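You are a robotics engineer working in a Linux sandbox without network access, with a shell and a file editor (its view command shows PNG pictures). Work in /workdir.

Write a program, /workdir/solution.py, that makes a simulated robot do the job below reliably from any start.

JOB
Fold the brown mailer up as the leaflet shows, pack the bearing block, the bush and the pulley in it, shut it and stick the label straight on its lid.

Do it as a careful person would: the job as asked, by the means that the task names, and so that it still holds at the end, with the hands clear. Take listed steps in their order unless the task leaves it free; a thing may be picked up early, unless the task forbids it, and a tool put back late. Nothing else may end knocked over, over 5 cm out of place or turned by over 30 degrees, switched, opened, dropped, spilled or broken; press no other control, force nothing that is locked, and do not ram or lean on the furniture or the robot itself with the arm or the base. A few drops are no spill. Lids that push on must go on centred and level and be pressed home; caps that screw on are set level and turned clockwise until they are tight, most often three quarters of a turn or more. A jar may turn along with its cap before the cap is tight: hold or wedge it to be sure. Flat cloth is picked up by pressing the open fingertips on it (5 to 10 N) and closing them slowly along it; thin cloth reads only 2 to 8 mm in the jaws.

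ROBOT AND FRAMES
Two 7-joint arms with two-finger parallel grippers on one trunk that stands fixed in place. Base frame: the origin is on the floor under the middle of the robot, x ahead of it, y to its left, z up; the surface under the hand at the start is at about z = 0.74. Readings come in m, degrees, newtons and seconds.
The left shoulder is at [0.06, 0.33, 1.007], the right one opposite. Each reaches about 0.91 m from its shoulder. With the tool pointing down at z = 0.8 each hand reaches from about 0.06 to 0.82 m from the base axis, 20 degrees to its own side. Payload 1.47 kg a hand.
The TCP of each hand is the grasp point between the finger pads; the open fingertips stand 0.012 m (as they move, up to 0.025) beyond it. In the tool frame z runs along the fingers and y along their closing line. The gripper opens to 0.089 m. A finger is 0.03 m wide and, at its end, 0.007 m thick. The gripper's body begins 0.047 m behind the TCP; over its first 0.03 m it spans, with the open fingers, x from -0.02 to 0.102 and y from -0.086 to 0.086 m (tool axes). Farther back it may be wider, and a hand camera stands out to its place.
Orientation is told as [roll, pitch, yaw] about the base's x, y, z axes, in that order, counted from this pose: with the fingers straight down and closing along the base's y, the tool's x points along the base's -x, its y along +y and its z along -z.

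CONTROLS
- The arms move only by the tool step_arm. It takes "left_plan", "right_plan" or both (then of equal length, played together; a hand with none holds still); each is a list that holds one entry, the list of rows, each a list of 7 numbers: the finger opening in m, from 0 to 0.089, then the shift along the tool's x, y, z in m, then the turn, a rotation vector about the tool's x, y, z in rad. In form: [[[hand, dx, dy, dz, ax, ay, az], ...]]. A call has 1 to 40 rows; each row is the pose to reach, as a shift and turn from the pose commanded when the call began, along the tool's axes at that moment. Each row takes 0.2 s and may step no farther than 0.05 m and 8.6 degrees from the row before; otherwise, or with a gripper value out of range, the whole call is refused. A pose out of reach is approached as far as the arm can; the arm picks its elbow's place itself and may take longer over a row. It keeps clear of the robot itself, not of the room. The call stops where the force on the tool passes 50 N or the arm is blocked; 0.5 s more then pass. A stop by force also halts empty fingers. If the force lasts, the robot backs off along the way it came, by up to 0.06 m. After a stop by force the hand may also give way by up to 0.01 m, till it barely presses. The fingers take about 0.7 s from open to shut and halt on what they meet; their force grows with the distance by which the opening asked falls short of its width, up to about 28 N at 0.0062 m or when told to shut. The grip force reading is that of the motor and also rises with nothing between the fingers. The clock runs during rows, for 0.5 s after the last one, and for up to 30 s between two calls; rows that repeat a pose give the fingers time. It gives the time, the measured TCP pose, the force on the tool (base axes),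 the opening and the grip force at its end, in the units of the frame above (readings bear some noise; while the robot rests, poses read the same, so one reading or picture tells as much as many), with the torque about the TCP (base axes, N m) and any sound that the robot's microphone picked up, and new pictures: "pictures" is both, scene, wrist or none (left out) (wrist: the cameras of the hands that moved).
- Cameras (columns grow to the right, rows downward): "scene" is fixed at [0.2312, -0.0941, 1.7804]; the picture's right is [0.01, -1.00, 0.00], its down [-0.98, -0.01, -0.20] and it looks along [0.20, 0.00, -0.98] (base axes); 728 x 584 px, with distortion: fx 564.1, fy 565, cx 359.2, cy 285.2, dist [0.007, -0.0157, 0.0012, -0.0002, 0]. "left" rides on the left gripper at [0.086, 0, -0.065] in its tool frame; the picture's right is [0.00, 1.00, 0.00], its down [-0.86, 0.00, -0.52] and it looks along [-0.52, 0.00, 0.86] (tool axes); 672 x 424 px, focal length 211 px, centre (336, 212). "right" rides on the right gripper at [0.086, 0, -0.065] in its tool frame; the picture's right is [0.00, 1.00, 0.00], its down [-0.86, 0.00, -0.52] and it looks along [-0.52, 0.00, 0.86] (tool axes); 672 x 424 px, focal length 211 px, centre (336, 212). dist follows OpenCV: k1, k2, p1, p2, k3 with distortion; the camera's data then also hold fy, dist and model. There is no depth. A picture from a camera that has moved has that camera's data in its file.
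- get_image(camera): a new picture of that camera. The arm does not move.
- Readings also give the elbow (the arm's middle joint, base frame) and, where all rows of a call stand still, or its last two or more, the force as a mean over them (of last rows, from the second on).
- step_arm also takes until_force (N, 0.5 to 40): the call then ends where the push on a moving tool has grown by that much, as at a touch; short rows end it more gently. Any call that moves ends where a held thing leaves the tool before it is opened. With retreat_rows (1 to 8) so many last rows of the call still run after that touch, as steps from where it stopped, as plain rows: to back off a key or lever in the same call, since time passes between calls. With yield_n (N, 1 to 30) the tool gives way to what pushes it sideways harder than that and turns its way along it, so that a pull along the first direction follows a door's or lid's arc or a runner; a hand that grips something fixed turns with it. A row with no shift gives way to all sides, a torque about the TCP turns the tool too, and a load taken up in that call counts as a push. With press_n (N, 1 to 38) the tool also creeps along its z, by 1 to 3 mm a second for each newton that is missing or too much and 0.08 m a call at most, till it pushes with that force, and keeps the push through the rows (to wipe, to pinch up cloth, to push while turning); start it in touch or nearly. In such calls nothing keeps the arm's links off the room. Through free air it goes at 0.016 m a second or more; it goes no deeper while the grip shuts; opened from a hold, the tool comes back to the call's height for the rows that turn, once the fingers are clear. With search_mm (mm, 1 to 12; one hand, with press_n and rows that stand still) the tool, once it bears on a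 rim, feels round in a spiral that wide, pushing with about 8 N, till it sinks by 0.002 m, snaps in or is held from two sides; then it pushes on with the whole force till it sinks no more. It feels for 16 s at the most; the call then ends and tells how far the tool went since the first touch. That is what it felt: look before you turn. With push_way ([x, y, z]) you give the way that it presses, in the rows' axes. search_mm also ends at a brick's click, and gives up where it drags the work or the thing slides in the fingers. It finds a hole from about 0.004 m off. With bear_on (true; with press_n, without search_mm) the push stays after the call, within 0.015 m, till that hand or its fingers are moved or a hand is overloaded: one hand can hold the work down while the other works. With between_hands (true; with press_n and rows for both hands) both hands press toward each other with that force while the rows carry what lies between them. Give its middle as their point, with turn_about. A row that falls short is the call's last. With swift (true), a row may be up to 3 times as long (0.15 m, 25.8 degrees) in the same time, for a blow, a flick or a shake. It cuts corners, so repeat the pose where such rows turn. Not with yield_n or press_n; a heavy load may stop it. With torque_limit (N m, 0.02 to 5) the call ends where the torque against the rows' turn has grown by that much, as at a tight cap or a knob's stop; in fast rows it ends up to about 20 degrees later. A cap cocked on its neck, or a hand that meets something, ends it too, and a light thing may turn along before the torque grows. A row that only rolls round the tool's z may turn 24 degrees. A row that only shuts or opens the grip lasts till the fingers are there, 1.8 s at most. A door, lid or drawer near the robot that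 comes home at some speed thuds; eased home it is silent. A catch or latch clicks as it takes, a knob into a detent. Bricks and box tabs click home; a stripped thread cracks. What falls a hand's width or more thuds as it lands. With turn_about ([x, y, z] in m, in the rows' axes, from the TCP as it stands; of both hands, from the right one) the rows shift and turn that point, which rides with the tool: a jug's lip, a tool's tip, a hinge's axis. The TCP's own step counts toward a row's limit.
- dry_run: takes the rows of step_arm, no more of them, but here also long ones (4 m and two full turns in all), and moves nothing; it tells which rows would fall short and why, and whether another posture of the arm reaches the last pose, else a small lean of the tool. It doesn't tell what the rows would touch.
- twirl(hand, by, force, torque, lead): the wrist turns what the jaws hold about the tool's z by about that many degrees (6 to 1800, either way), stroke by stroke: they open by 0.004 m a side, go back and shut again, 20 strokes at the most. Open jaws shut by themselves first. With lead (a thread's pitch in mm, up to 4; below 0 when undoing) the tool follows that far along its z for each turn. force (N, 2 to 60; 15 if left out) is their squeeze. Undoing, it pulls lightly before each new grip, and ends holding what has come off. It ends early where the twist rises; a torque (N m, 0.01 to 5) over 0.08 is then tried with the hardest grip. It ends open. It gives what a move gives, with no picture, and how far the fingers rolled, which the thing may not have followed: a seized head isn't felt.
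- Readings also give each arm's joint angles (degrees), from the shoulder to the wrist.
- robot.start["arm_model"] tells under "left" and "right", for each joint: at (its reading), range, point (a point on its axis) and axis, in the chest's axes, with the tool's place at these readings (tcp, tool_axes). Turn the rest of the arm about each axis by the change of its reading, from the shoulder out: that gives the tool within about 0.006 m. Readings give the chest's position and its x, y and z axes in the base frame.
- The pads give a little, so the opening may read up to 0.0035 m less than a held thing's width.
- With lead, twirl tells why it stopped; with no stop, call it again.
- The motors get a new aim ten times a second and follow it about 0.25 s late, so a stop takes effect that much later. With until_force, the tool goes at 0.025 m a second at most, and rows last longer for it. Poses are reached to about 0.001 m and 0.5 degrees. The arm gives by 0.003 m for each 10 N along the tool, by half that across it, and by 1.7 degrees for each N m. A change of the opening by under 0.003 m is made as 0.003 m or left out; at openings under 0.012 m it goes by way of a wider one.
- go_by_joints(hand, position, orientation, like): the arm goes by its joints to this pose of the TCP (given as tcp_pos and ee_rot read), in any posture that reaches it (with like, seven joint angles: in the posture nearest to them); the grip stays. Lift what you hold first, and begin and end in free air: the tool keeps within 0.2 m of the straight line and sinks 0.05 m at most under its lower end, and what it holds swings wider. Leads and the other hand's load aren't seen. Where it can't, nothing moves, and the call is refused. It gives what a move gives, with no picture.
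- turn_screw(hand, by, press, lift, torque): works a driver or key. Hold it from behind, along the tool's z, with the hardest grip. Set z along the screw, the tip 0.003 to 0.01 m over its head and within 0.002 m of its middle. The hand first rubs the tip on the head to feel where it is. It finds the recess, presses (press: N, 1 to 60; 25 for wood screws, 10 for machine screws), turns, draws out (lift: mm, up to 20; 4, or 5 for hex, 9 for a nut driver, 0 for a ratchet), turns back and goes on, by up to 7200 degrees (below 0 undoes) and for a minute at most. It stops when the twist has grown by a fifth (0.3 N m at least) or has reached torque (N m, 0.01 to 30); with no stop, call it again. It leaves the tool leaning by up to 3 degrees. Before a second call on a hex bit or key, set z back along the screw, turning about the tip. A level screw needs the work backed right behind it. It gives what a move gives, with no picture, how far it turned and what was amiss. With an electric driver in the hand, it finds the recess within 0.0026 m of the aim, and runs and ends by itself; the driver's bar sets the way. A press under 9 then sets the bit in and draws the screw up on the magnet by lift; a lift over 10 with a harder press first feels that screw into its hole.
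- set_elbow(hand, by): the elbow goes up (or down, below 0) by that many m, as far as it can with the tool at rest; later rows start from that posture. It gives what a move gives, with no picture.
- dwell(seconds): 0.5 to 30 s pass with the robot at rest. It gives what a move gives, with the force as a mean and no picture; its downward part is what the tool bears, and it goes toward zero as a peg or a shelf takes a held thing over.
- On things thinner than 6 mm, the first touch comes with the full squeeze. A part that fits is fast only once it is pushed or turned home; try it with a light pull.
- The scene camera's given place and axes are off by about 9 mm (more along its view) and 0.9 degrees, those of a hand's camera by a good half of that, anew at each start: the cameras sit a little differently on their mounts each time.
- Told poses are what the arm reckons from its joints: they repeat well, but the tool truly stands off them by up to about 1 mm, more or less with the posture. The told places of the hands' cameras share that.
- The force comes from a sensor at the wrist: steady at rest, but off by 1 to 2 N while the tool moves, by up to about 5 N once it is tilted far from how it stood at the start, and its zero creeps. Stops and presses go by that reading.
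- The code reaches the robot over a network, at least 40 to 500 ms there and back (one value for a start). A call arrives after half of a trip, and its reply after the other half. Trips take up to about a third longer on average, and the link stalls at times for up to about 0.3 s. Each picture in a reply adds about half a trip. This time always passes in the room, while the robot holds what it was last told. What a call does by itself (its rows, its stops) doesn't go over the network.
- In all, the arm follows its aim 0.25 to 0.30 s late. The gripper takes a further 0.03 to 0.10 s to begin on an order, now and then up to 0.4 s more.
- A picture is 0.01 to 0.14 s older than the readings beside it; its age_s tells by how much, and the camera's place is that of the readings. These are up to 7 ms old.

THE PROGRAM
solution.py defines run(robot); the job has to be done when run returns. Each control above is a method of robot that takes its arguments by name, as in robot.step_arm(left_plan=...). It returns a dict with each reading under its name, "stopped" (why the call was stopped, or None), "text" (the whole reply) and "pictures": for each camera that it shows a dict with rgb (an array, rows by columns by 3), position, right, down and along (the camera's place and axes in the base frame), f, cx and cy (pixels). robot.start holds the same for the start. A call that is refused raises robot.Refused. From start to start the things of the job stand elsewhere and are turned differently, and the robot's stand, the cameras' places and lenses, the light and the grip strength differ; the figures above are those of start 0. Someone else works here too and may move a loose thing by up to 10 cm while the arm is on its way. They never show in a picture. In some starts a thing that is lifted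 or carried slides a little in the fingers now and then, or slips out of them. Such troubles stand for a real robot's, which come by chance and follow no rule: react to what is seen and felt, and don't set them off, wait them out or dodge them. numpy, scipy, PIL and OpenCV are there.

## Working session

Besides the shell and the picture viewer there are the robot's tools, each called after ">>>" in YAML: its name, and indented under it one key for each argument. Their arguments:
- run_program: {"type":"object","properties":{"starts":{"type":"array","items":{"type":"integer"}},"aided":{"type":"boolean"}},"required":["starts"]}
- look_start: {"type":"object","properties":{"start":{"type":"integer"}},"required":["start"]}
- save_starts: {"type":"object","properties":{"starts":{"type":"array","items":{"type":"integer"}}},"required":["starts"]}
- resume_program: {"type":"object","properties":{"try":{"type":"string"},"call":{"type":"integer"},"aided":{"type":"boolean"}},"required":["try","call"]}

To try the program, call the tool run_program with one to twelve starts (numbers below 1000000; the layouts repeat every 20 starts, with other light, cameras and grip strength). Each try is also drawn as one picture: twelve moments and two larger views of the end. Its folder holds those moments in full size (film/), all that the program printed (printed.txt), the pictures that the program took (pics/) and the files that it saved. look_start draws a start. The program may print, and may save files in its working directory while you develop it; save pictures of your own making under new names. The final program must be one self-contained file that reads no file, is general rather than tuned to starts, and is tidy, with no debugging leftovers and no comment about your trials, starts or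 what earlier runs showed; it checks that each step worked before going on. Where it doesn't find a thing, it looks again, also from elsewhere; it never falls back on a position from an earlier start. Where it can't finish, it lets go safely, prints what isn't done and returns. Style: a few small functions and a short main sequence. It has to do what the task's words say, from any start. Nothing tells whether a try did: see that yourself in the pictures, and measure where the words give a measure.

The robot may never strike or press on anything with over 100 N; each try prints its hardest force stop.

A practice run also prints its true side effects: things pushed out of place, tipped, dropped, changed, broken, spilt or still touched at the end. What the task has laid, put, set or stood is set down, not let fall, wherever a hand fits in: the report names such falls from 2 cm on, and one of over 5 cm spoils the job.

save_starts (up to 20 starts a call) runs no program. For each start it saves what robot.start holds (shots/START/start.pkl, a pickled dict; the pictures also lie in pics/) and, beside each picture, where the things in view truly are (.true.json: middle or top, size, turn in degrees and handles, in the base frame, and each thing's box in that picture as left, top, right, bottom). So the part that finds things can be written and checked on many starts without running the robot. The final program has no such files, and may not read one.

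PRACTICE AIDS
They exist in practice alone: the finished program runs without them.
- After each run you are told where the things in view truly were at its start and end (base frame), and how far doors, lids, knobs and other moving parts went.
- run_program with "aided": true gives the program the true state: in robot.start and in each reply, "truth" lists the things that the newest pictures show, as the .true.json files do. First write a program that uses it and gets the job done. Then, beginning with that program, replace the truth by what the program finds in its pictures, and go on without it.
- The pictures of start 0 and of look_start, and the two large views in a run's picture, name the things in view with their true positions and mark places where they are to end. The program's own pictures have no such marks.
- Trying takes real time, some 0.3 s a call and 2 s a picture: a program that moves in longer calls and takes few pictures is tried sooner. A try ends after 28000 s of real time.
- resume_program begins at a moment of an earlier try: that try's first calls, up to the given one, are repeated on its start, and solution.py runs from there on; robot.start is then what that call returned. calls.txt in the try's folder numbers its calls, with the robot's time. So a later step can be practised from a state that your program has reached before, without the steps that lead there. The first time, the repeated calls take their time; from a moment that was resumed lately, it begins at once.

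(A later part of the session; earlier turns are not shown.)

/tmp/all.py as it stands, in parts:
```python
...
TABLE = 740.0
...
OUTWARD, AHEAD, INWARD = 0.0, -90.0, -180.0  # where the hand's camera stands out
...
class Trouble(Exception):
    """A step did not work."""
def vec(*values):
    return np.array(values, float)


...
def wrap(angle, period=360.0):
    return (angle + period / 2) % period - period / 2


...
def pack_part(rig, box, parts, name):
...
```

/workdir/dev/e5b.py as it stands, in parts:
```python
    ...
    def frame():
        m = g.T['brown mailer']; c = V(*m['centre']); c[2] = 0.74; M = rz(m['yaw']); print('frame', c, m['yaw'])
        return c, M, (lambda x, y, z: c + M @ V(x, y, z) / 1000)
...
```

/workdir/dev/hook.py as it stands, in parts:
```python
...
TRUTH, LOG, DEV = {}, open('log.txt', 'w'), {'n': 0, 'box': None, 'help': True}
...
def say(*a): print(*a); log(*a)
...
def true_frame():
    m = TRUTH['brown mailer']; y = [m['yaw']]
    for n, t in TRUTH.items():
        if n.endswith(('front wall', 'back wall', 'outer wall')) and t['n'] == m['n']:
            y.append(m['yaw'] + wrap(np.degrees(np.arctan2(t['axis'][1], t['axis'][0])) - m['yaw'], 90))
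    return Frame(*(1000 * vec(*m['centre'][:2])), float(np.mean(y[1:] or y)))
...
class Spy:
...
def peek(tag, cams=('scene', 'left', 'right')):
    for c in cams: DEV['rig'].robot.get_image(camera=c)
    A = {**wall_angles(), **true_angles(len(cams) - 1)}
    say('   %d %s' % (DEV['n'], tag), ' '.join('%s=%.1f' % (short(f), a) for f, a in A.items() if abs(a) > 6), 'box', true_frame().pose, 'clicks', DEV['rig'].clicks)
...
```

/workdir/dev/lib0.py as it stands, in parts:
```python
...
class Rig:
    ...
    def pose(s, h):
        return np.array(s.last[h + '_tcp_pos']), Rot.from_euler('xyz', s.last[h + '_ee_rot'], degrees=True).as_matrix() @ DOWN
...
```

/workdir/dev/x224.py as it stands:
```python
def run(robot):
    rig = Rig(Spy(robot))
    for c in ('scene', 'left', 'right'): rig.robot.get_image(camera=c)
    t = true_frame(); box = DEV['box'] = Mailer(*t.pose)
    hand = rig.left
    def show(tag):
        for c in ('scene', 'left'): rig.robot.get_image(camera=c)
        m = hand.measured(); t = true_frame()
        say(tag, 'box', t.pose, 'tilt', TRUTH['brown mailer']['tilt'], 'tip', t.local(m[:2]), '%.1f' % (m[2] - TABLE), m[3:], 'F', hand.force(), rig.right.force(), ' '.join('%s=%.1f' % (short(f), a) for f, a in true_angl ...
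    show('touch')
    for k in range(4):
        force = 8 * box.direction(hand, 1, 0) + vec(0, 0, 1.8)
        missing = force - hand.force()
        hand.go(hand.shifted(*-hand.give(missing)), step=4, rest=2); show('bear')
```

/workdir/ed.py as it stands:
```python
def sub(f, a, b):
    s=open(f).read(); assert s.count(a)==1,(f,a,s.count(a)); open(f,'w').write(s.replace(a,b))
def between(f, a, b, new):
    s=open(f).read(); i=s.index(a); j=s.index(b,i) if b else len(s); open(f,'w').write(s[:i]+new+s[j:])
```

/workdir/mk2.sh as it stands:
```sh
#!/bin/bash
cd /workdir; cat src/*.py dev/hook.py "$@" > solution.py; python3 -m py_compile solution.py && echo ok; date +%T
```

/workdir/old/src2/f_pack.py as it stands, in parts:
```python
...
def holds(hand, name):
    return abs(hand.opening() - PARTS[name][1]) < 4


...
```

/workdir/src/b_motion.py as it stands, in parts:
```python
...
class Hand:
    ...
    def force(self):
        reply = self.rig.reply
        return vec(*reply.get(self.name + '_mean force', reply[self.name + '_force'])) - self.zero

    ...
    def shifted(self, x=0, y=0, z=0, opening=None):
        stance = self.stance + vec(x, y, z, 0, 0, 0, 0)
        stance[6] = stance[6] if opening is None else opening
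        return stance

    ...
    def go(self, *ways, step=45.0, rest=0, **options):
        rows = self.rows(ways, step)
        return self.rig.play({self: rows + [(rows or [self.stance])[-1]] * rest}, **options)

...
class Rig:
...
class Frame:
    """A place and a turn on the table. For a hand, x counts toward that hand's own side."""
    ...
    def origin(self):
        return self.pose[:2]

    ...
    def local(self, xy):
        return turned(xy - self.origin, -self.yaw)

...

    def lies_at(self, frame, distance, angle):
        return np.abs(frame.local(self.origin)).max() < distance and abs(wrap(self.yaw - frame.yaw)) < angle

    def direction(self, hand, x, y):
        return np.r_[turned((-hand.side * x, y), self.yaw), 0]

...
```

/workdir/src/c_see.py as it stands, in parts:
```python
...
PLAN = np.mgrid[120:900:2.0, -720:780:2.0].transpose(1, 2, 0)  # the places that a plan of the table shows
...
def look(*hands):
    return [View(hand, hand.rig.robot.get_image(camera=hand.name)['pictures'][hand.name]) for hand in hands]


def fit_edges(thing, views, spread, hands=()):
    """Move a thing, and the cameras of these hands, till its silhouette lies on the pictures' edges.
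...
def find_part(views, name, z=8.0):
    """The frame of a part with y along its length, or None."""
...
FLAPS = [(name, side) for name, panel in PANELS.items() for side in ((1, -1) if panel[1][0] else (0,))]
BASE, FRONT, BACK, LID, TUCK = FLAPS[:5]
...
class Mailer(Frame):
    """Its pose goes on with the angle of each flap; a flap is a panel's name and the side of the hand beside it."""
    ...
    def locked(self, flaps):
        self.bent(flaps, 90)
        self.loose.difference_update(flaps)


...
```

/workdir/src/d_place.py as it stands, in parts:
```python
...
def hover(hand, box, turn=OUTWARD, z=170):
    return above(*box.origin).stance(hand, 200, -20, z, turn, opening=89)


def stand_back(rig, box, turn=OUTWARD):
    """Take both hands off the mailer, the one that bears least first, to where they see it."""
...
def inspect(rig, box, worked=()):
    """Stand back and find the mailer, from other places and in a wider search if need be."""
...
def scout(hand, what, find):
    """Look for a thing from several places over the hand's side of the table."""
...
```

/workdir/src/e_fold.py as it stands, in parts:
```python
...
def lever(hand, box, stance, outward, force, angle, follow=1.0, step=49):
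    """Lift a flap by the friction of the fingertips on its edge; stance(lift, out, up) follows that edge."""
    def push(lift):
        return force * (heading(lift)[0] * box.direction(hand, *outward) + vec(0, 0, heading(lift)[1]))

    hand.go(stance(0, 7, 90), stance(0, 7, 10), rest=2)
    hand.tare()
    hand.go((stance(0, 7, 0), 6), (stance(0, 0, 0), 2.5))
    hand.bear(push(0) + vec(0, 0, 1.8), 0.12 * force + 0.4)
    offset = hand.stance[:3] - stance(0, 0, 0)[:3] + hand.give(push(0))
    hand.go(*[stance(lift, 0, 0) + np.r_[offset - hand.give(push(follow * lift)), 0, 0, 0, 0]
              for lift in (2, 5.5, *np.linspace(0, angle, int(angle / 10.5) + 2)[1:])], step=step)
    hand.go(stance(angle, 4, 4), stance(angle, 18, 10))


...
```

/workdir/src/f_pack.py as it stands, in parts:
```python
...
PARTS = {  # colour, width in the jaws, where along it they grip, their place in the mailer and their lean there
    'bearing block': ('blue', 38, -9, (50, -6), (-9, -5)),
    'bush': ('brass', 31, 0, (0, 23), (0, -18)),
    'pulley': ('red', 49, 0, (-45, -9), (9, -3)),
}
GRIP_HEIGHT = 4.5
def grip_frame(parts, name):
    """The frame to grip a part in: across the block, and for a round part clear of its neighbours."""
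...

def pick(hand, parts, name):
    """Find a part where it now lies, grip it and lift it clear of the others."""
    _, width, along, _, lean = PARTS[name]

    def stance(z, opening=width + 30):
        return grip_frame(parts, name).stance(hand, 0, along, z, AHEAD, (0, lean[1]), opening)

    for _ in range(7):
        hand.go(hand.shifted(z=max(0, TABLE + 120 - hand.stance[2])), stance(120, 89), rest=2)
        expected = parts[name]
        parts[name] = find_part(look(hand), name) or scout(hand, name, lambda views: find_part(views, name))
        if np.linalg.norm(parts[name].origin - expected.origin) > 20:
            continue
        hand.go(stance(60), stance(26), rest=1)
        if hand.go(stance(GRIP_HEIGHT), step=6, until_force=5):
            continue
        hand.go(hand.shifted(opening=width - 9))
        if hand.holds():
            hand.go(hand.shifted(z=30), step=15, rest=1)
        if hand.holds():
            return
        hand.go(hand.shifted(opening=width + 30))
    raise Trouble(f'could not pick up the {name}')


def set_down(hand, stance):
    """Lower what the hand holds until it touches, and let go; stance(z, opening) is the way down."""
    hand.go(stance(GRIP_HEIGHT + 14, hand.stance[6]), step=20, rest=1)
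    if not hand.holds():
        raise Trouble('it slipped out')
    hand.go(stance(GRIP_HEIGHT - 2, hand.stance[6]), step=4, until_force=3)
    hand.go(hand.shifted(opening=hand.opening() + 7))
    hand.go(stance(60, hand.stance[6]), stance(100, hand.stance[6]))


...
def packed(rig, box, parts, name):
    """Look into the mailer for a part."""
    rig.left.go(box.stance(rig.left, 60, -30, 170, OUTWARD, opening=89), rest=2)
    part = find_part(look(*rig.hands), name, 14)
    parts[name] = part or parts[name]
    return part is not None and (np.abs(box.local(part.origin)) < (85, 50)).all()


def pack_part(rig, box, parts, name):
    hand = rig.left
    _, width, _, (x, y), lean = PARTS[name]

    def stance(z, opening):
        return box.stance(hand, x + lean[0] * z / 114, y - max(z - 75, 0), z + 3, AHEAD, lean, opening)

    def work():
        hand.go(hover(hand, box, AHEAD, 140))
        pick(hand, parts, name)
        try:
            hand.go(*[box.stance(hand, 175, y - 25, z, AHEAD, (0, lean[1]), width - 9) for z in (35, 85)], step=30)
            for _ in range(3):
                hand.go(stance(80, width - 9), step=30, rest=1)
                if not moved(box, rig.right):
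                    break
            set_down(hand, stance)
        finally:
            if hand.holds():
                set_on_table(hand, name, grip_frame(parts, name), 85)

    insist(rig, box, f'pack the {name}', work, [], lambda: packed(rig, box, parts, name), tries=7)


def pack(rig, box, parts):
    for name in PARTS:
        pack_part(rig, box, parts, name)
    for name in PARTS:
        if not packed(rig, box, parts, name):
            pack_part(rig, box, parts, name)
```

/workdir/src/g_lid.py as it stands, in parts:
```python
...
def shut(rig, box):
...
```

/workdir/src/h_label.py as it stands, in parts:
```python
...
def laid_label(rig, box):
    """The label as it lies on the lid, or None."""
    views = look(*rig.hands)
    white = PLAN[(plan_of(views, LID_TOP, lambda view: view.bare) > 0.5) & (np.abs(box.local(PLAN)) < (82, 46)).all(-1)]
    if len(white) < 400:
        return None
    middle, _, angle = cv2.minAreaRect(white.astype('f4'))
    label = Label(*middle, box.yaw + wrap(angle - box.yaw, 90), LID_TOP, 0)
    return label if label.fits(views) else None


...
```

>>> resume_program:
  try: "163_start98"
  call: 177
  aided: true

```text
start 98: the program ran to its end; ended at 472 s after 17 calls; force stops 0; side effects: ship box is still touched; ship box right inner is still touched; picture: runs/164_start98/film.png
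truly, at the start (base frame, m): brown mailer middle [0.49, -0.035, 0.741], turned -7.0 degrees; bearing block middle [0.387, 0.312, 0.748], turned -57.0 degrees; brown mailer inside top [0.49, -0.031, 0.743], turned -7.0 degrees; bush middle [0.37, 0.204, 0.748], turned 98.0 degrees; pulley middle [0.563, 0.298, 0.748], turned 87.0 degrees; label middle [0.507, -0.349, 0.815], turned -120.0 degrees; brown mailer front wall middle [0.479, -0.12, 0.741], turned to 0.0 degrees (shut 90.0, open 0.0); brown mailer tuck flap middle [0.52, 0.212, 0.741], turned to -0.0 degrees (shut 90.0, open 0.0); brown mailer left front ear middle [0.362, -0.104, 0.741], turned to -0.0 degrees (shut 90.0, open 0.0); brown mailer left lid wing middle [0.401, 0.146, 0.741], turned to 0.0 degrees (shut 90.0, open 0.0); brown mailer lid middle [0.51, 0.133, 0.741], turned to -0.0 degrees (shut 90.0, open 0.0); brown mailer left outer wall middle [0.361, -0.02, 0.741], turned to -0.0 degrees (shut 90.0, open 0.0); brown mailer right front ear middle [0.597, -0.133, 0.741], turned to -0.0 degrees (shut 90.0, open 0.0); brown mailer left wall top middle [0.326, -0.015, 0.741], turned to -0.0 degrees (shut 90.0, open 0.0); brown mailer back wall middle [0.5, 0.05, 0.741], turned to -0.0 degrees (shut 90.0, open 0.0); brown mailer right outer wall middle [0.619, -0.051, 0.741], turned to -0.0 degrees (shut 90.0, open 0.0)
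truly, at the end (base frame, m): brown mailer middle [0.469, 0.043, 0.741], turned 91.0 degrees; bearing block middle [0.463, 0.39, 0.748], turned 0.0 degrees; bush middle [0.36, 0.44, 0.748], turned 98.0 degrees; pulley middle [0.573, 0.402, 0.748], turned 87.0 degrees; label middle [0.507, -0.349, 0.815], turned -120.0 degrees; brown mailer right inner wall middle [0.465, 0.242, 0.741], turned to 0.2 degrees (shut 90.0, open 0.0); brown mailer right wall top middle [0.466, 0.208, 0.742], turned to -0.2 degrees (shut 90.0, open 0.0); brown mailer left front ear middle [0.504, -0.054, 0.774], turned to 83.1 degrees (shut 90.0, open 0.0); brown mailer left back ear middle [0.438, -0.054, 0.773], turned to 85.9 degrees (shut 90.0, open 0.0); brown mailer front wall middle [0.526, 0.044, 0.773], turned to 83.8 degrees (shut 90.0, open 0.0); brown mailer back wall middle [0.412, 0.042, 0.773], turned to 85.3 degrees (shut 90.0, open 0.0); brown mailer right outer wall middle [0.467, 0.173, 0.742], turned to 0.0 degrees (shut 90.0, open 0.0); brown mailer left outer wall middle [0.471, -0.087, 0.742], turned to 0.3 degrees (shut 90.0, open 0.0); brown mailer right front ear middle [0.501, 0.141, 0.774], turned to 84.1 degrees (shut 90.0, open 0.0); brown mailer right back ear middle [0.434, 0.139, 0.773], turned to 86.9 degrees (shut 90.0, open 0.0); brown mailer left wall top middle [0.472, -0.122, 0.742], turned to -0.4 degrees (shut 90.0, open 0.0)
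truly, parts that move: brown mailer front wall turns from 90 (shut) to 0 (open) degrees: 0 at the start, 0 to 140.1 on the way, 83.8 at the end; brown mailer tuck flap turns from 90 (shut) to 0 (open) degrees: -0 at the start, -0 to -0 on the way, -0 at the end; brown mailer left front ear turns from 90 (shut) to 0 (open) degrees: -0 at the start, -7.7 to 162.4 on the way, 83.1 at the end; brown mailer left lid wing turns from 90 (shut) to 0 (open) degrees: 0 at the start, -1.7 to 1.4 on the way, -1.4 at the end; brown mailer lid turns from 90 (shut) to 0 (open) degrees: -0 at the start, -8.4 to 1.5 on the way, -1 at the end; brown mailer left outer wall turns from 90 (shut) to 0 (open) degrees: -0 at the start, -0 to 2.9 on the way, 0.3 at the end; brown mailer right front ear turns from 90 (shut) to 0 (open) degrees: -0 at the start, -7.7 to 162.8 on the way, 84.1 at the end; brown mailer left wall top turns from 90 (shut) to 0 (open) degrees: -0 at the start, -0.6 to 0.5 on the way, -0.4 at the end
touch box [469.   43.   91.1] tilt 0 tip [218.3   0.2] 3.0 [180.6  -0.2   9.8  24.4] F [-0.7 -0.2 -0.3] [ 0.6 -1.2 31. ] owL=0.0 rL=-0.2 iwL=0.3
bear box [469.   43.   91.1] tilt 0 tip [215.3   0.2] 3.5 [180.6  -0.2   9.7  24.4] F [0.2 1.2 2.4] [ 0.6 -1.3 31.1] feL=84.1 owL=0.0 rL=-0.3 iwL=0.2
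bear box [469.   43.   91.1] tilt 0 tip [212.5  -0.2] 4.9 [180.6  -0.2   9.6  24.4] F [-1.5  3.2  4.8] [ 0.7 -1.3 31. ] feL=84.1 owL=0.0 rL=-0.3 iwL=0.2
bear box [469.   43.   91.1] tilt 0 tip [209.4   0.2] 5.5 [180.6  -0.2   9.8  24.4] F [-0.2  1.1  2.3] [ 0.6 -1.2 31.1] feL=84.1 beL=86.9 owL=0.0 rL=-0.3 iwL=0.2
bear box [469.   43.   91.1] tilt 0 tip [205.8   0.1] 5.3 [180.7  -0.1   9.8  24.4] F [-1.   0.8  1.7] [ 0.6 -1.2 31.1] feL=84.1 beL=86.9 owL=0.0 rL=-0.2 iwL=0.2
```

```bash
cd /workdir && grep -h -A1 -E "lever<(pry|lift_flap)" runs/152_start*/log.txt | grep -B0 -E "lever<" | awk '{ if ($0 ~ /\] [0-9]\.[0-9] err/ || $0 ~ /\] -[0-9]\.[0-9] err/) print }' | sed -e 's/t=[0-9]* //' -e 's/op.*//' -e 's/tip \[[^]]*\]//' -e 's/err \[[^]]*\]//' | awk '{printf "%s; ", $0}' | tr -s ' ' | cut -c1-1500; python3 - <<'P'
from ed import *
sub('src/e_fold.py', """    hand.go((stance(0, 7, 0), 6), (stance(0, 0, 0), 2.5))
""", """    for depth in range(5):  # feel for the table
        hand.go(stance(0, 7, -depth), step=6, rest=2)
        if hand.force()[2] > 1.5:
            break
    hand.go(stance(0, 0, -depth), step=2.5)
""")
between('src/f_pack.py', 'def pick(hand, parts, name):', 'def set_down(', '''def draw_clear(hand, box, part):
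    """Press on a part that has fallen beside the mailer and draw it out to where the fingers fit round it."""
    def stance(z):
        return box.stance(hand, x, y, z, AHEAD, (30, 0))

    x, y = box.local(part.origin) + (4, 0)
    hand.go(stance(120), stance(55), rest=2)
    if hand.go(stance(6), step=6, until_force=3):
        way = box.direction(hand, 220 - x, -15 - max(y, 0))
        hand.go(hand.shifted(z=-2), hand.shifted(*way[:2], -2), step=8)
        part.pose[:2] += way[:2]
    hand.go(hand.shifted(z=30))


def pick(hand, parts, name, box=None):
    """Find a part where it now lies, clear of the folded mailer if there is one, grip it and lift it over the others."""
    _, width, along, _, lean = PARTS[name]

    def stance(z, opening=width + 30):
        return grip_frame(parts, name).stance(hand, 0, along, z, AHEAD, (0, lean[1]), opening)

    for _ in range(7):
        hand.go(hand.shifted(z=max(0, TABLE + 120 - hand.stance[2])), stance(120, 89), rest=2)
        expected = parts[name]
        parts[name] = find_part(look(hand), name) or scout(hand, name, lambda views: find_part(views, name))
        if np.linalg.norm(parts[name].origin - expected.origin) > 20:
            continue
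        if box and (np.abs(box.local(parts[name].origin)) < (180, 135)).all():
            draw_clear(hand, box, parts[name])
            continue
        hand.go(stance(60), stance(26), rest=1)
        if hand.go(stance(GRIP_HEIGHT), step=6, until_force=5):
            continue
        hand.go(hand.shifted(opening=width - 9))
        if not hand.holds():  # it may have tumbled onto its side
            hand.go(hand.shifted(opening=7))
        if hand.holds():
            hand.go(hand.shifted(z=30), step=15, rest=1)
        if hand.holds():
            return
        hand.go(hand.shifted(opening=width + 30))
    raise Trouble(f'could not pick up the {name}')


''')
sub('src/f_pack.py', "    _, width, _, (x, y), lean = PARTS[name]\n", "    (x, y), lean = PARTS[name][3:]\n")
sub('src/f_pack.py', """        pick(hand, parts, name)
        try:
            hand.go(*[box.stance(hand, 175, y - 25, z, AHEAD, (0, lean[1]), width - 9) for z in (35, 85)], step=30)
            for _ in range(3):
                hand.go(stance(80, width - 9), step=30, rest=1)
""", """        pick(hand, parts, name, box)
        try:
            hand.go(*[box.stance(hand, 175, y - 25, z, AHEAD, (0, lean[1]), hand.stance[6]) for z in (35, 85)], step=30)
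            for _ in range(3):
                hand.go(stance(80, hand.stance[6]), step=30, rest=1)
""")
P
cat > dev/x225.py <<'P'
def run(robot):
    rig = Rig(Spy(robot))
    for c in ('scene', 'left', 'right'): rig.robot.get_image(camera=c)
    t = true_frame(); box = DEV['box'] = Mailer(*t.pose); box.home = Frame(470, -10, 90)
    box.locked([f for f in FLAPS if f not in (BASE, LID, TUCK) and f[0] != 'wing'])
    parts = {n: Frame(*(1000 * vec(*TRUTH[n]['centre'][:2])), 90) for n in PARTS}
    def show(tag):
        rig.robot.get_image(camera='scene'); t = true_frame()
        say(tag, 'box', t.pose, [(t.local(1000 * vec(*TRUTH[n]['centre'][:2])), TRUTH[n]['tilt']) for n in PARTS])
    show('start')
    stand_back(rig, box); views = look(*rig.hands); stand_back(rig, box, AHEAD); views += look(*rig.hands); stand_back(rig, box)
    fit_edges(box, views, np.r_[1, 1, 0.3, 0 * box.pose[3:]], rig.hands)
    say(packed(rig, box, parts, 'bearing block'), box.local(parts['bearing block'].origin))
    global draw_clear
    _d = draw_clear
    def draw_clear(*a): _d(*a); show('drawn')
    try: pack(rig, box, parts)
    except Trouble as e: say(e)
    show('end')
P
./mk2.sh dev/x225.py
```

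```text
59 lever<pry l 8.1 F [-0.4 -0.4] -0.3 ; 60 lever<pry l -0.8 F [ 0.5 -0.9] 2.4 ; 72 lever<pry l 8.4 F [ 0.1 -0.1] -0.1 ; 73 lever<pry l -1.0 F [ 0.3 -0.7] 2.1 ; 158 lever<lift_flap l 2.7 F [0.3 0.2] 0.2 ; 189 lever<lift_flap r 2.7 F [2.6 1. ] 5.1 ; 61 lever<pry l 8.7 F [-0.2 -0.5] -0.5 ; 62 lever<pry l -0.1 F [ 0.6 -1.2] 3.4 ; 75 lever<pry l 8.6 F [-0.1 0.2] 0.1 ; 76 lever<pry l -0.1 F [ 0.2 -0.2] 1.9 ; 160 lever<lift_flap l 2.9 F [0.3 1. ] 1.3 ; 193 lever<lift_flap r 3.1 F [1.8 0.1] 2.6 ; 54 lever<pry l 8.3 F [-0.1 0.1] -0.2 ; 55 lever<pry l 0.3 F [ 0.7 -1.5] 3.1 ; 67 lever<pry l 8.6 F [ 0.1 -0. ] -0.5 ; 68 lever<pry l 0.3 F [ 0.7 -1.2] 3.1 ; 166 lever<lift_flap l 3.1 F [0.9 0.7] 2.1 ; 198 lever<lift_flap r 4.0 F [1.2 1. ] 2.6 ; 73 lever<pry l 8.7 F [-0.4 -0.6] -0.3 ; 74 lever<pry l -0.3 F [ 0.5 -1.7] 3.6 ; 87 lever<pry l 8.4 F [0.2 0.3] -0.2 ; 88 lever<pry l -0.3 F [ 0.3 -1.9] 3.5 ; 172 lever<lift_flap l 3.1 F [-0.1 0.6] 0.1 ; 205 lever<lift_flap r 2.5 F [0. 0.4] 0.2 ; 66 lever<pry l 8.1 F [-0.4 -0.5] -0.3 ; 67 lever<pry l 0.5 F [ 0.4 -1.7] 3.6 ; 79 lever<pry l 8.2 F [0. 0.2] 0.0 ; 80 lever<pry l 0.4 F [ 0.1 -0.8] 2.7 ; 164 lever<lift_flap l 3.2 F [0.4 0.2] 0.5 ; 197 lever<lift_flap r 3.0 F [ 1. -0.3] 2.3 ; 65 lever<pry l 8.3 F [ 0.2 -0.3] -0.4 ; 66 lever<pry l 0.1 F [ 0. -1.2] 3.4 ; 80 lever<pry l 8.7 F [-0.2 -0.3] -0.2 ; 81 lever<pry l 0.2 F [ 0. -1.1] 2.9 ; 179 lever<lift_flap l 3.2 F [0. 0.1] 1.2 ; 209 lever<lift_flap r 2.9 F [1.3 2. ] 4.6 ; 
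ok
02:43:55
```

>>> resume_program:
  try: "163_start86"
  call: 248
  aided: true

```text
start 86: the program ran to its end; ended at 660 s after 91 calls; force stops 0; side effects: none; picture: runs/165_start86/film.png
truly, at the start (base frame, m): brown mailer middle [0.453, 0.035, 0.741], turned -140.0 degrees; bearing block middle [0.381, 0.26, 0.748], turned -55.0 degrees; brown mailer inside top [0.455, 0.032, 0.743], turned -140.0 degrees; bush middle [0.471, 0.285, 0.748], turned -31.0 degrees; pulley middle [0.623, 0.231, 0.748], turned 140.0 degrees; label middle [0.443, -0.448, 0.815], turned -106.0 degrees; brown mailer right back ear middle [0.415, -0.105, 0.741], turned to 0.0 degrees (shut 90.0, open 0.0); brown mailer back wall middle [0.507, -0.031, 0.741], turned to -0.0 degrees (shut 90.0, open 0.0); brown mailer right lid wing middle [0.476, -0.166, 0.741], turned to 0.0 degrees (shut 90.0, open 0.0); brown mailer lid middle [0.561, -0.096, 0.741], turned to -0.0 degrees (shut 90.0, open 0.0); brown mailer right outer wall middle [0.352, -0.048, 0.741], turned to -0.0 degrees (shut 90.0, open 0.0); brown mailer right wall top middle [0.325, -0.07, 0.741], turned to 0.0 degrees (shut 90.0, open 0.0); brown mailer right inner wall middle [0.299, -0.092, 0.741], turned to 0.0 degrees (shut 90.0, open 0.0); brown mailer tuck flap middle [0.612, -0.158, 0.741], turned to -0.0 degrees (shut 90.0, open 0.0); brown mailer right front ear middle [0.308, 0.024, 0.741], turned to -0.0 degrees (shut 90.0, open 0.0); brown mailer left back ear middle [0.598, 0.046, 0.741], turned to 0.0 degrees (shut 90.0, open 0.0)
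truly, at the end (base frame, m): brown mailer middle [0.465, -0.012, 0.741], turned 89.0 degrees; bearing block middle [0.467, 0.038, 0.751], turned -3.0 degrees; brown mailer inside top [0.461, -0.012, 0.743], turned 89.0 degrees; bush middle [0.444, -0.013, 0.751], turned -31.0 degrees; pulley middle [0.476, -0.057, 0.751], turned 136.0 degrees; label middle [0.443, -0.448, 0.815], turned -106.0 degrees; brown mailer tuck flap middle [0.405, -0.011, 0.937], turned to -0.0 degrees (shut 90.0, open 0.0); brown mailer right lid wing middle [0.41, 0.099, 0.857], turned to 1.0 degrees (shut 90.0, open 0.0); brown mailer lid middle [0.408, -0.011, 0.857], turned to -1.2 degrees (shut 90.0, open 0.0); brown mailer right wall top middle [0.466, 0.083, 0.805], turned to 88.0 degrees (shut 90.0, open 0.0); brown mailer left lid wing middle [0.406, -0.121, 0.857], turned to -0.6 degrees (shut 90.0, open 0.0); brown mailer right front ear middle [0.497, 0.083, 0.772], turned to 89.5 degrees (shut 90.0, open 0.0); brown mailer right inner wall middle [0.466, 0.08, 0.774], turned to 91.4 degrees (shut 90.0, open 0.0); brown mailer right outer wall middle [0.466, 0.087, 0.773], turned to 89.6 degrees (shut 90.0, open 0.0); brown mailer left wall top middle [0.463, -0.107, 0.805], turned to 87.6 degrees (shut 90.0, open 0.0); brown mailer front wall middle [0.519, -0.013, 0.773], turned to 89.3 degrees (shut 90.0, open 0.0)
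truly, parts that move: brown mailer right back ear turns from 90 (shut) to 0 (open) degrees: 0 at the start, -18.4 to 162.8 on the way, 89.5 at the end; brown mailer back wall turns from 90 (shut) to 0 (open) degrees: -0 at the start, -0 to 144.3 on the way, 89.2 at the end; brown mailer right lid wing turns from 90 (shut) to 0 (open) degrees: 0 at the start, 0 to 1.4 on the way, 1 at the end; brown mailer lid turns from 90 (shut) to 0 (open) degrees: -0 at the start, -5.4 to 1.4 on the way, -1.2 at the end; brown mailer right outer wall turns from 90 (shut) to 0 (open) degrees: -0 at the start, -0 to 90.4 on the way, 89.6 at the end; brown mailer right wall top turns from 90 (shut) to 0 (open) degrees: 0 at the start, 0 to 89.7 on the way, 88 at the end; brown mailer right inner wall turns from 90 (shut) to 0 (open) degrees: 0 at the start, 0 to 130.3 on the way, 91.4 at the end; brown mailer tuck flap turns from 90 (shut) to 0 (open) degrees: -0 at the start, -0 to -0 on the way, -0 at the end
start box [465.  -12.   89.4] [(array([141.3, -29.6]), 0), (array([352.8, -80.5]), 0), (array([ 423.6, -162.8]), 0)]
survey err [ 0.8 -0.4] -0.3 [0.6, 0.77, 0.76, 0.73] [-1.5 -0.1  8.8  0.3 -0.3  0. ] [ 3.3 -2.1  5.5 -0.2  0.1 -0.4]
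False [140.9 -29. ]
drawn box [465.  -12.   89.4] [(array([216.5, -44.8]), 0), (array([352.8, -80.5]), 0), (array([ 423.6, -162.8]), 0)]
end box [465.  -12.   89.4] [(array([50. , -1.5]), 0), (array([-1.2, 21. ]), 0), (array([-44.9, -11.4]), 0)]
```

```bash
cd /workdir && python3 - <<'P'
s=open('dev/x225.py').read()
i=s.index("    try: pack(")
open('dev/x226.py','w').write(s[:i]+'''    hand = rig.left
    try:
        for name, x, y, z in DROPS:
            hand.go(hover(hand, box, AHEAD, 140)); pick(hand, parts, name, box)
            lean = PARTS[name][4]
            hand.go(*[box.stance(hand, 175, -30, h, AHEAD, (0, lean[1]), hand.stance[6]) for h in (35, 85)], box.stance(hand, x, y, z, AHEAD, (0, lean[1]), hand.stance[6]), step=30, rest=2)
            hand.go(hand.shifted(opening=PARTS[name][1] + 14), rest=3); hand.go(hand.shifted(z=40))
            inspect(rig, box); show('dropped ' + name)
            if not packed(rig, box, parts, name): pack_part(rig, box, parts, name)
            show('packed')
        shut(rig, box); peek('shut')
    except Trouble as e: say(e)
''')
open('/tmp/d.py','w').write("DROPS = [('bearing block', 104, -25, 84), ('bush', 101, -10, 84), ('pulley', 103, -30, 84)]\n")
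P
./mk2.sh /tmp/d.py dev/x226.py
```

```text
ok
02:55:01
```

>>> resume_program:
  try: "163_start86"
  call: 248
  aided: true

```text
start 86: the program ran to its end; ended at 916 s after 219 calls; force stops 0; side effects: none; picture: runs/166_start86/film.png
truly, at the start (base frame, m): brown mailer middle [0.453, 0.035, 0.741], turned -140.0 degrees; bearing block middle [0.381, 0.26, 0.748], turned -55.0 degrees; brown mailer inside top [0.455, 0.032, 0.743], turned -140.0 degrees; bush middle [0.471, 0.285, 0.748], turned -31.0 degrees; pulley middle [0.623, 0.231, 0.748], turned 140.0 degrees; label middle [0.443, -0.448, 0.815], turned -106.0 degrees; brown mailer right back ear middle [0.415, -0.105, 0.741], turned to 0.0 degrees (shut 90.0, open 0.0); brown mailer back wall middle [0.507, -0.031, 0.741], turned to -0.0 degrees (shut 90.0, open 0.0); brown mailer right lid wing middle [0.476, -0.166, 0.741], turned to 0.0 degrees (shut 90.0, open 0.0); brown mailer lid middle [0.561, -0.096, 0.741], turned to -0.0 degrees (shut 90.0, open 0.0); brown mailer right outer wall middle [0.352, -0.048, 0.741], turned to -0.0 degrees (shut 90.0, open 0.0); brown mailer right wall top middle [0.325, -0.07, 0.741], turned to 0.0 degrees (shut 90.0, open 0.0); brown mailer right inner wall middle [0.299, -0.092, 0.741], turned to 0.0 degrees (shut 90.0, open 0.0); brown mailer tuck flap middle [0.612, -0.158, 0.741], turned to -0.0 degrees (shut 90.0, open 0.0); brown mailer right front ear middle [0.308, 0.024, 0.741], turned to -0.0 degrees (shut 90.0, open 0.0); brown mailer left back ear middle [0.598, 0.046, 0.741], turned to 0.0 degrees (shut 90.0, open 0.0)
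truly, at the end (base frame, m): label middle [0.443, -0.448, 0.815], turned -106.0 degrees; brown mailer right wall top middle [0.468, 0.084, 0.805], turned to 87.5 degrees (shut 90.0, open 0.0); brown mailer left wall top middle [0.461, -0.107, 0.805], turned to 87.6 degrees (shut 90.0, open 0.0); brown mailer right outer wall middle [0.468, 0.087, 0.773], turned to 89.6 degrees (shut 90.0, open 0.0); brown mailer left outer wall middle [0.461, -0.11, 0.773], turned to 89.6 degrees (shut 90.0, open 0.0); brown mailer right lid wing middle [0.467, 0.074, 0.779], turned to 92.5 degrees (shut 90.0, open 0.0); brown mailer left lid wing middle [0.46, -0.098, 0.779], turned to 91.6 degrees (shut 90.0, open 0.0); brown mailer right inner wall middle [0.468, 0.08, 0.774], turned to 91.8 degrees (shut 90.0, open 0.0); brown mailer left inner wall middle [0.461, -0.103, 0.774], turned to 91.7 degrees (shut 90.0, open 0.0); brown mailer lid middle [0.464, -0.012, 0.802], turned to 91.2 degrees (shut 90.0, open 0.0); brown mailer front wall middle [0.519, -0.014, 0.773], turned to 89.2 degrees (shut 90.0, open 0.0); brown mailer back wall middle [0.411, -0.01, 0.773], turned to 91.2 degrees (shut 90.0, open 0.0); label feeder middle [0.491, -0.462, 0.777], turned -106.0 degrees; leaflet middle [0.873, 0.079, 0.873], turned -93.0 degrees
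truly, parts that move: brown mailer right back ear turns from 90 (shut) to 0 (open) degrees: 0 at the start, 0 to 89.5 on the way, 89.5 at the end; brown mailer back wall turns from 90 (shut) to 0 (open) degrees: -0 at the start, -0 to 91.2 on the way, 91.2 at the end; brown mailer right lid wing turns from 90 (shut) to 0 (open) degrees: 0 at the start, 0 to 172 on the way, 92.5 at the end; brown mailer lid turns from 90 (shut) to 0 (open) degrees: -0 at the start, -1.3 to 91.2 on the way, 91.2 at the end; brown mailer right outer wall turns from 90 (shut) to 0 (open) degrees: -0 at the start, -0 to 89.7 on the way, 89.6 at the end; brown mailer right wall top turns from 90 (shut) to 0 (open) degrees: 0 at the start, 0 to 89.6 on the way, 87.5 at the end; brown mailer right inner wall turns from 90 (shut) to 0 (open) degrees: 0 at the start, 0 to 91.8 on the way, 91.8 at the end; brown mailer tuck flap turns from 90 (shut) to 0 (open) degrees: -0 at the start, -0 to 116.8 on the way, 88.4 at the end
start box [465.  -12.   89.4] [(array([141.3, -29.6]), 0), (array([352.8, -80.5]), 0), (array([ 423.6, -162.8]), 0)]
survey err [ 1.  -0.3] -0.2 [0.62, 0.75, 0.77, 0.55] [-1.7 -0.3  8.8  0.3 -0.2  0. ] [ 3.3 -2.   5.6 -0.2  0.1 -0.3]
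False [140.9 -28.8]
drawn box [465.  -12.   89.4] [(array([214.5, -45.9]), 0), (array([352.8, -80.5]), 0), (array([ 423.6, -162.8]), 0)]
dropped bearing block box [465.  -13.   88.9] [(array([243.7, -34.1]), 180), (array([354.6, -76.9]), 0), (array([ 426.3, -158.5]), 0)]
packed box [465.  -13.   88.9] [(array([48.1, -2. ]), 180), (array([354.6, -76.9]), 0), (array([ 426.3, -158.5]), 0)]
dropped bush box [465.  -13.   88.9] [(array([48.1, -2. ]), 180), (array([248.2,  -6. ]), 0), (array([ 426.3, -158.5]), 0)]
pack the bush: it slipped out
packed box [465.  -13.   88.9] [(array([51.1, -3. ]), 180), (array([-1.4, 22. ]), 0), (array([ 426.3, -158.5]), 0)]
dropped pulley box [465.  -13.   88.9] [(array([50.1, -3. ]), 180), (array([-1.4, 22. ]), 0), (array([236.7, -33.3]), 0)]
packed box [465.  -13.   88.9] [(array([50.1, -3. ]), 180), (array([-0.4, 22. ]), 0), (array([-45.8, -11.9]), 0)]
   219 shut fw=89.2 bw=91.2 l=91.2 owR=89.6 owL=89.6 rR=87.6 rL=87.5 iwR=91.7 iwL=91.8 wR=91.6 wL=92.5 box [465. -12.  88.] clicks 0
```

```bash
cd /workdir && python3 - <<'P'
from ed import *
between('src/f_pack.py', 'def draw_clear(', 'def pick(', '''def draw_part(hand, box, part, along, across=0.0):
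    """Press on a part that has fallen near a wall of the mailer, and draw it so far."""
    def stance(z):
        return box.stance(hand, x + 4 * np.sign(along), y, z, AHEAD, (30 * np.sign(along), 0))

    (x, y), way = box.local(part.origin), box.direction(hand, along, across)[:2]
    hand.go(stance(120), stance(60), rest=2)
    if hand.go(stance(7), step=6, until_force=3):
        hand.go(hand.shifted(z=-2), hand.shifted(*way, -2), step=8)
        part.pose[:2] += way
    hand.go(hand.shifted(z=30))


''')
sub('src/f_pack.py', """        if box and (np.abs(box.local(parts[name].origin)) < (180, 135)).all():
            draw_clear(hand, box, parts[name])
""", """        if box and box.contains(parts[name].origin, 180, 135):
            x, y = box.local(parts[name].origin)
            draw_part(hand, box, parts[name], 220 - x, -15 - max(y, 0))
""")
sub('src/f_pack.py', '''    """Look into the mailer for a part."""
''', '''    """Look whether a part lies in the mailer, with room for a wing between it and the side wall."""
''')
sub('src/f_pack.py', "(np.abs(box.local(part.origin)) < (85, 50)).all()", "box.contains(part.origin, 83 - PARTS[name][1] / 2, 50)")
sub('src/f_pack.py', """        pick(hand, parts, name, box)
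""", """        if box.contains(parts[name].origin, 90, 50):
            return draw_part(hand, box, parts[name], -25 * np.sign(box.local(parts[name].origin)[0]))
        pick(hand, parts, name, box)
""")
sub('src/b_motion.py', """    def lies_at(self, frame, distance, angle):
        return np.abs(frame.local(self.origin)).max() < distance and abs(wrap(self.yaw - frame.yaw)) < angle
""", """    def contains(self, xy, x, y):
        \"\"\"Whether a place is within this x and y of the origin.\"\"\"
        return (np.abs(self.local(xy)) < (x, y)).all(-1)

    def lies_at(self, frame, distance, angle):
        return frame.contains(self.origin, distance, distance) and abs(wrap(self.yaw - frame.yaw)) < angle
""")
sub('src/h_label.py', "(np.abs(box.local(PLAN)) < (82, 46)).all(-1)", "box.contains(PLAN, 82, 46)")
s=open('dev/x226.py').read().replace('draw_clear','draw_part')
open('dev/x226.py','w').write(s)
open('/tmp/d.py','w').write("DROPS = [('bearing block', 70, -5, 84), ('bush', 50, -76, 84), ('pulley', 64, -10, 84)]\n")
P
./mk2.sh /tmp/d.py dev/x226.py
```

```text
ok
03:02:24
```

>>> resume_program:
  try: "163_start86"
  call: 248
  aided: true

```text
start 86: the program ran to its end; ended at 608 s after 52 calls; force stops 0; side effects: ship block was dropped, not set down; bearing block was let fall 7 cm into its place; picture: runs/167_start86/film.png
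truly, at the start (base frame, m): brown mailer middle [0.453, 0.035, 0.741], turned -140.0 degrees; bearing block middle [0.381, 0.26, 0.748], turned -55.0 degrees; brown mailer inside top [0.455, 0.032, 0.743], turned -140.0 degrees; bush middle [0.471, 0.285, 0.748], turned -31.0 degrees; pulley middle [0.623, 0.231, 0.748], turned 140.0 degrees; label middle [0.443, -0.448, 0.815], turned -106.0 degrees; brown mailer right back ear middle [0.415, -0.105, 0.741], turned to 0.0 degrees (shut 90.0, open 0.0); brown mailer back wall middle [0.507, -0.031, 0.741], turned to -0.0 degrees (shut 90.0, open 0.0); brown mailer right lid wing middle [0.476, -0.166, 0.741], turned to 0.0 degrees (shut 90.0, open 0.0); brown mailer lid middle [0.561, -0.096, 0.741], turned to -0.0 degrees (shut 90.0, open 0.0); brown mailer right outer wall middle [0.352, -0.048, 0.741], turned to -0.0 degrees (shut 90.0, open 0.0); brown mailer right wall top middle [0.325, -0.07, 0.741], turned to 0.0 degrees (shut 90.0, open 0.0); brown mailer right inner wall middle [0.299, -0.092, 0.741], turned to 0.0 degrees (shut 90.0, open 0.0); brown mailer tuck flap middle [0.612, -0.158, 0.741], turned to -0.0 degrees (shut 90.0, open 0.0); brown mailer right front ear middle [0.308, 0.024, 0.741], turned to -0.0 degrees (shut 90.0, open 0.0); brown mailer left back ear middle [0.598, 0.046, 0.741], turned to 0.0 degrees (shut 90.0, open 0.0)
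truly, at the end (base frame, m): brown mailer middle [0.464, -0.012, 0.741], turned 89.0 degrees; bearing block middle [0.466, 0.035, 0.751], turned -3.0 degrees; brown mailer inside top [0.46, -0.012, 0.743], turned 89.0 degrees; bush middle [0.549, 0.34, 0.748], turned -31.0 degrees; label middle [0.443, -0.448, 0.815], turned -106.0 degrees; brown mailer back wall middle [0.41, -0.011, 0.773], turned to 89.2 degrees (shut 90.0, open 0.0); brown mailer right wall top middle [0.466, 0.083, 0.805], turned to 87.9 degrees (shut 90.0, open 0.0); brown mailer front wall middle [0.519, -0.013, 0.773], turned to 89.2 degrees (shut 90.0, open 0.0); brown mailer right inner wall middle [0.466, 0.08, 0.774], turned to 91.4 degrees (shut 90.0, open 0.0); brown mailer lid middle [0.408, -0.011, 0.857], turned to -1.3 degrees (shut 90.0, open 0.0); brown mailer right outer wall middle [0.466, 0.087, 0.773], turned to 89.6 degrees (shut 90.0, open 0.0); brown mailer right back ear middle [0.436, 0.084, 0.772], turned to 89.5 degrees (shut 90.0, open 0.0); brown mailer right front ear middle [0.497, 0.083, 0.772], turned to 89.5 degrees (shut 90.0, open 0.0); brown mailer right lid wing middle [0.41, 0.099, 0.857], turned to 1.0 degrees (shut 90.0, open 0.0); brown mailer left wall top middle [0.463, -0.107, 0.805], turned to 87.6 degrees (shut 90.0, open 0.0); brown mailer left inner wall middle [0.463, -0.103, 0.774], turned to 91.8 degrees (shut 90.0, open 0.0)
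truly, parts that move: brown mailer right back ear turns from 90 (shut) to 0 (open) degrees: 0 at the start, 0 to 89.5 on the way, 89.5 at the end; brown mailer back wall turns from 90 (shut) to 0 (open) degrees: -0 at the start, -0 to 89.2 on the way, 89.2 at the end; brown mailer right lid wing turns from 90 (shut) to 0 (open) degrees: 0 at the start, 0 to 1 on the way, 1 at the end; brown mailer lid turns from 90 (shut) to 0 (open) degrees: -0 at the start, -1.9 to -0 on the way, -1.3 at the end; brown mailer right outer wall turns from 90 (shut) to 0 (open) degrees: -0 at the start, -0 to 89.6 on the way, 89.6 at the end; brown mailer right wall top turns from 90 (shut) to 0 (open) degrees: 0 at the start, 0 to 88 on the way, 87.9 at the end; brown mailer right inner wall turns from 90 (shut) to 0 (open) degrees: 0 at the start, 0 to 91.4 on the way, 91.4 at the end; brown mailer tuck flap turns from 90 (shut) to 0 (open) degrees: -0 at the start, -0 to -0 on the way, -0 at the end
start box [465.  -12.   89.4] [(array([141.3, -29.6]), 0), (array([352.8, -80.5]), 0), (array([ 423.6, -162.8]), 0)]
survey err [ 1.  -0.4] -0.2 [0.62, 0.77, 0.76, 0.52] [-1.6 -0.2  8.7  0.3 -0.2 -0. ] [ 3.1 -2.   5.4 -0.2  0.1 -0.3]
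False [141.2 -29. ]
drawn box [465.  -12.   89.4] [(array([220.4, -43.8]), 0), (array([352.8, -80.5]), 0), (array([ 423.6, -162.8]), 0)]
dropped bearing block box [465.  -12.   89.4] [(array([70. , -0.3]), 0), (array([352.8, -80.5]), 0), (array([ 423.6, -162.8]), 0)]
drawn box [464.  -12.   88.9] [(array([47. , -1.1]), 0), (array([353.6, -77.9]), 0), (array([ 425.3, -159.5]), 0)]
stand back: a pose is out of reach
stand back: a pose is out of reach
stand back: a pose is out of reach
stand back: a pose is out of reach
lost sight of the mailer
```

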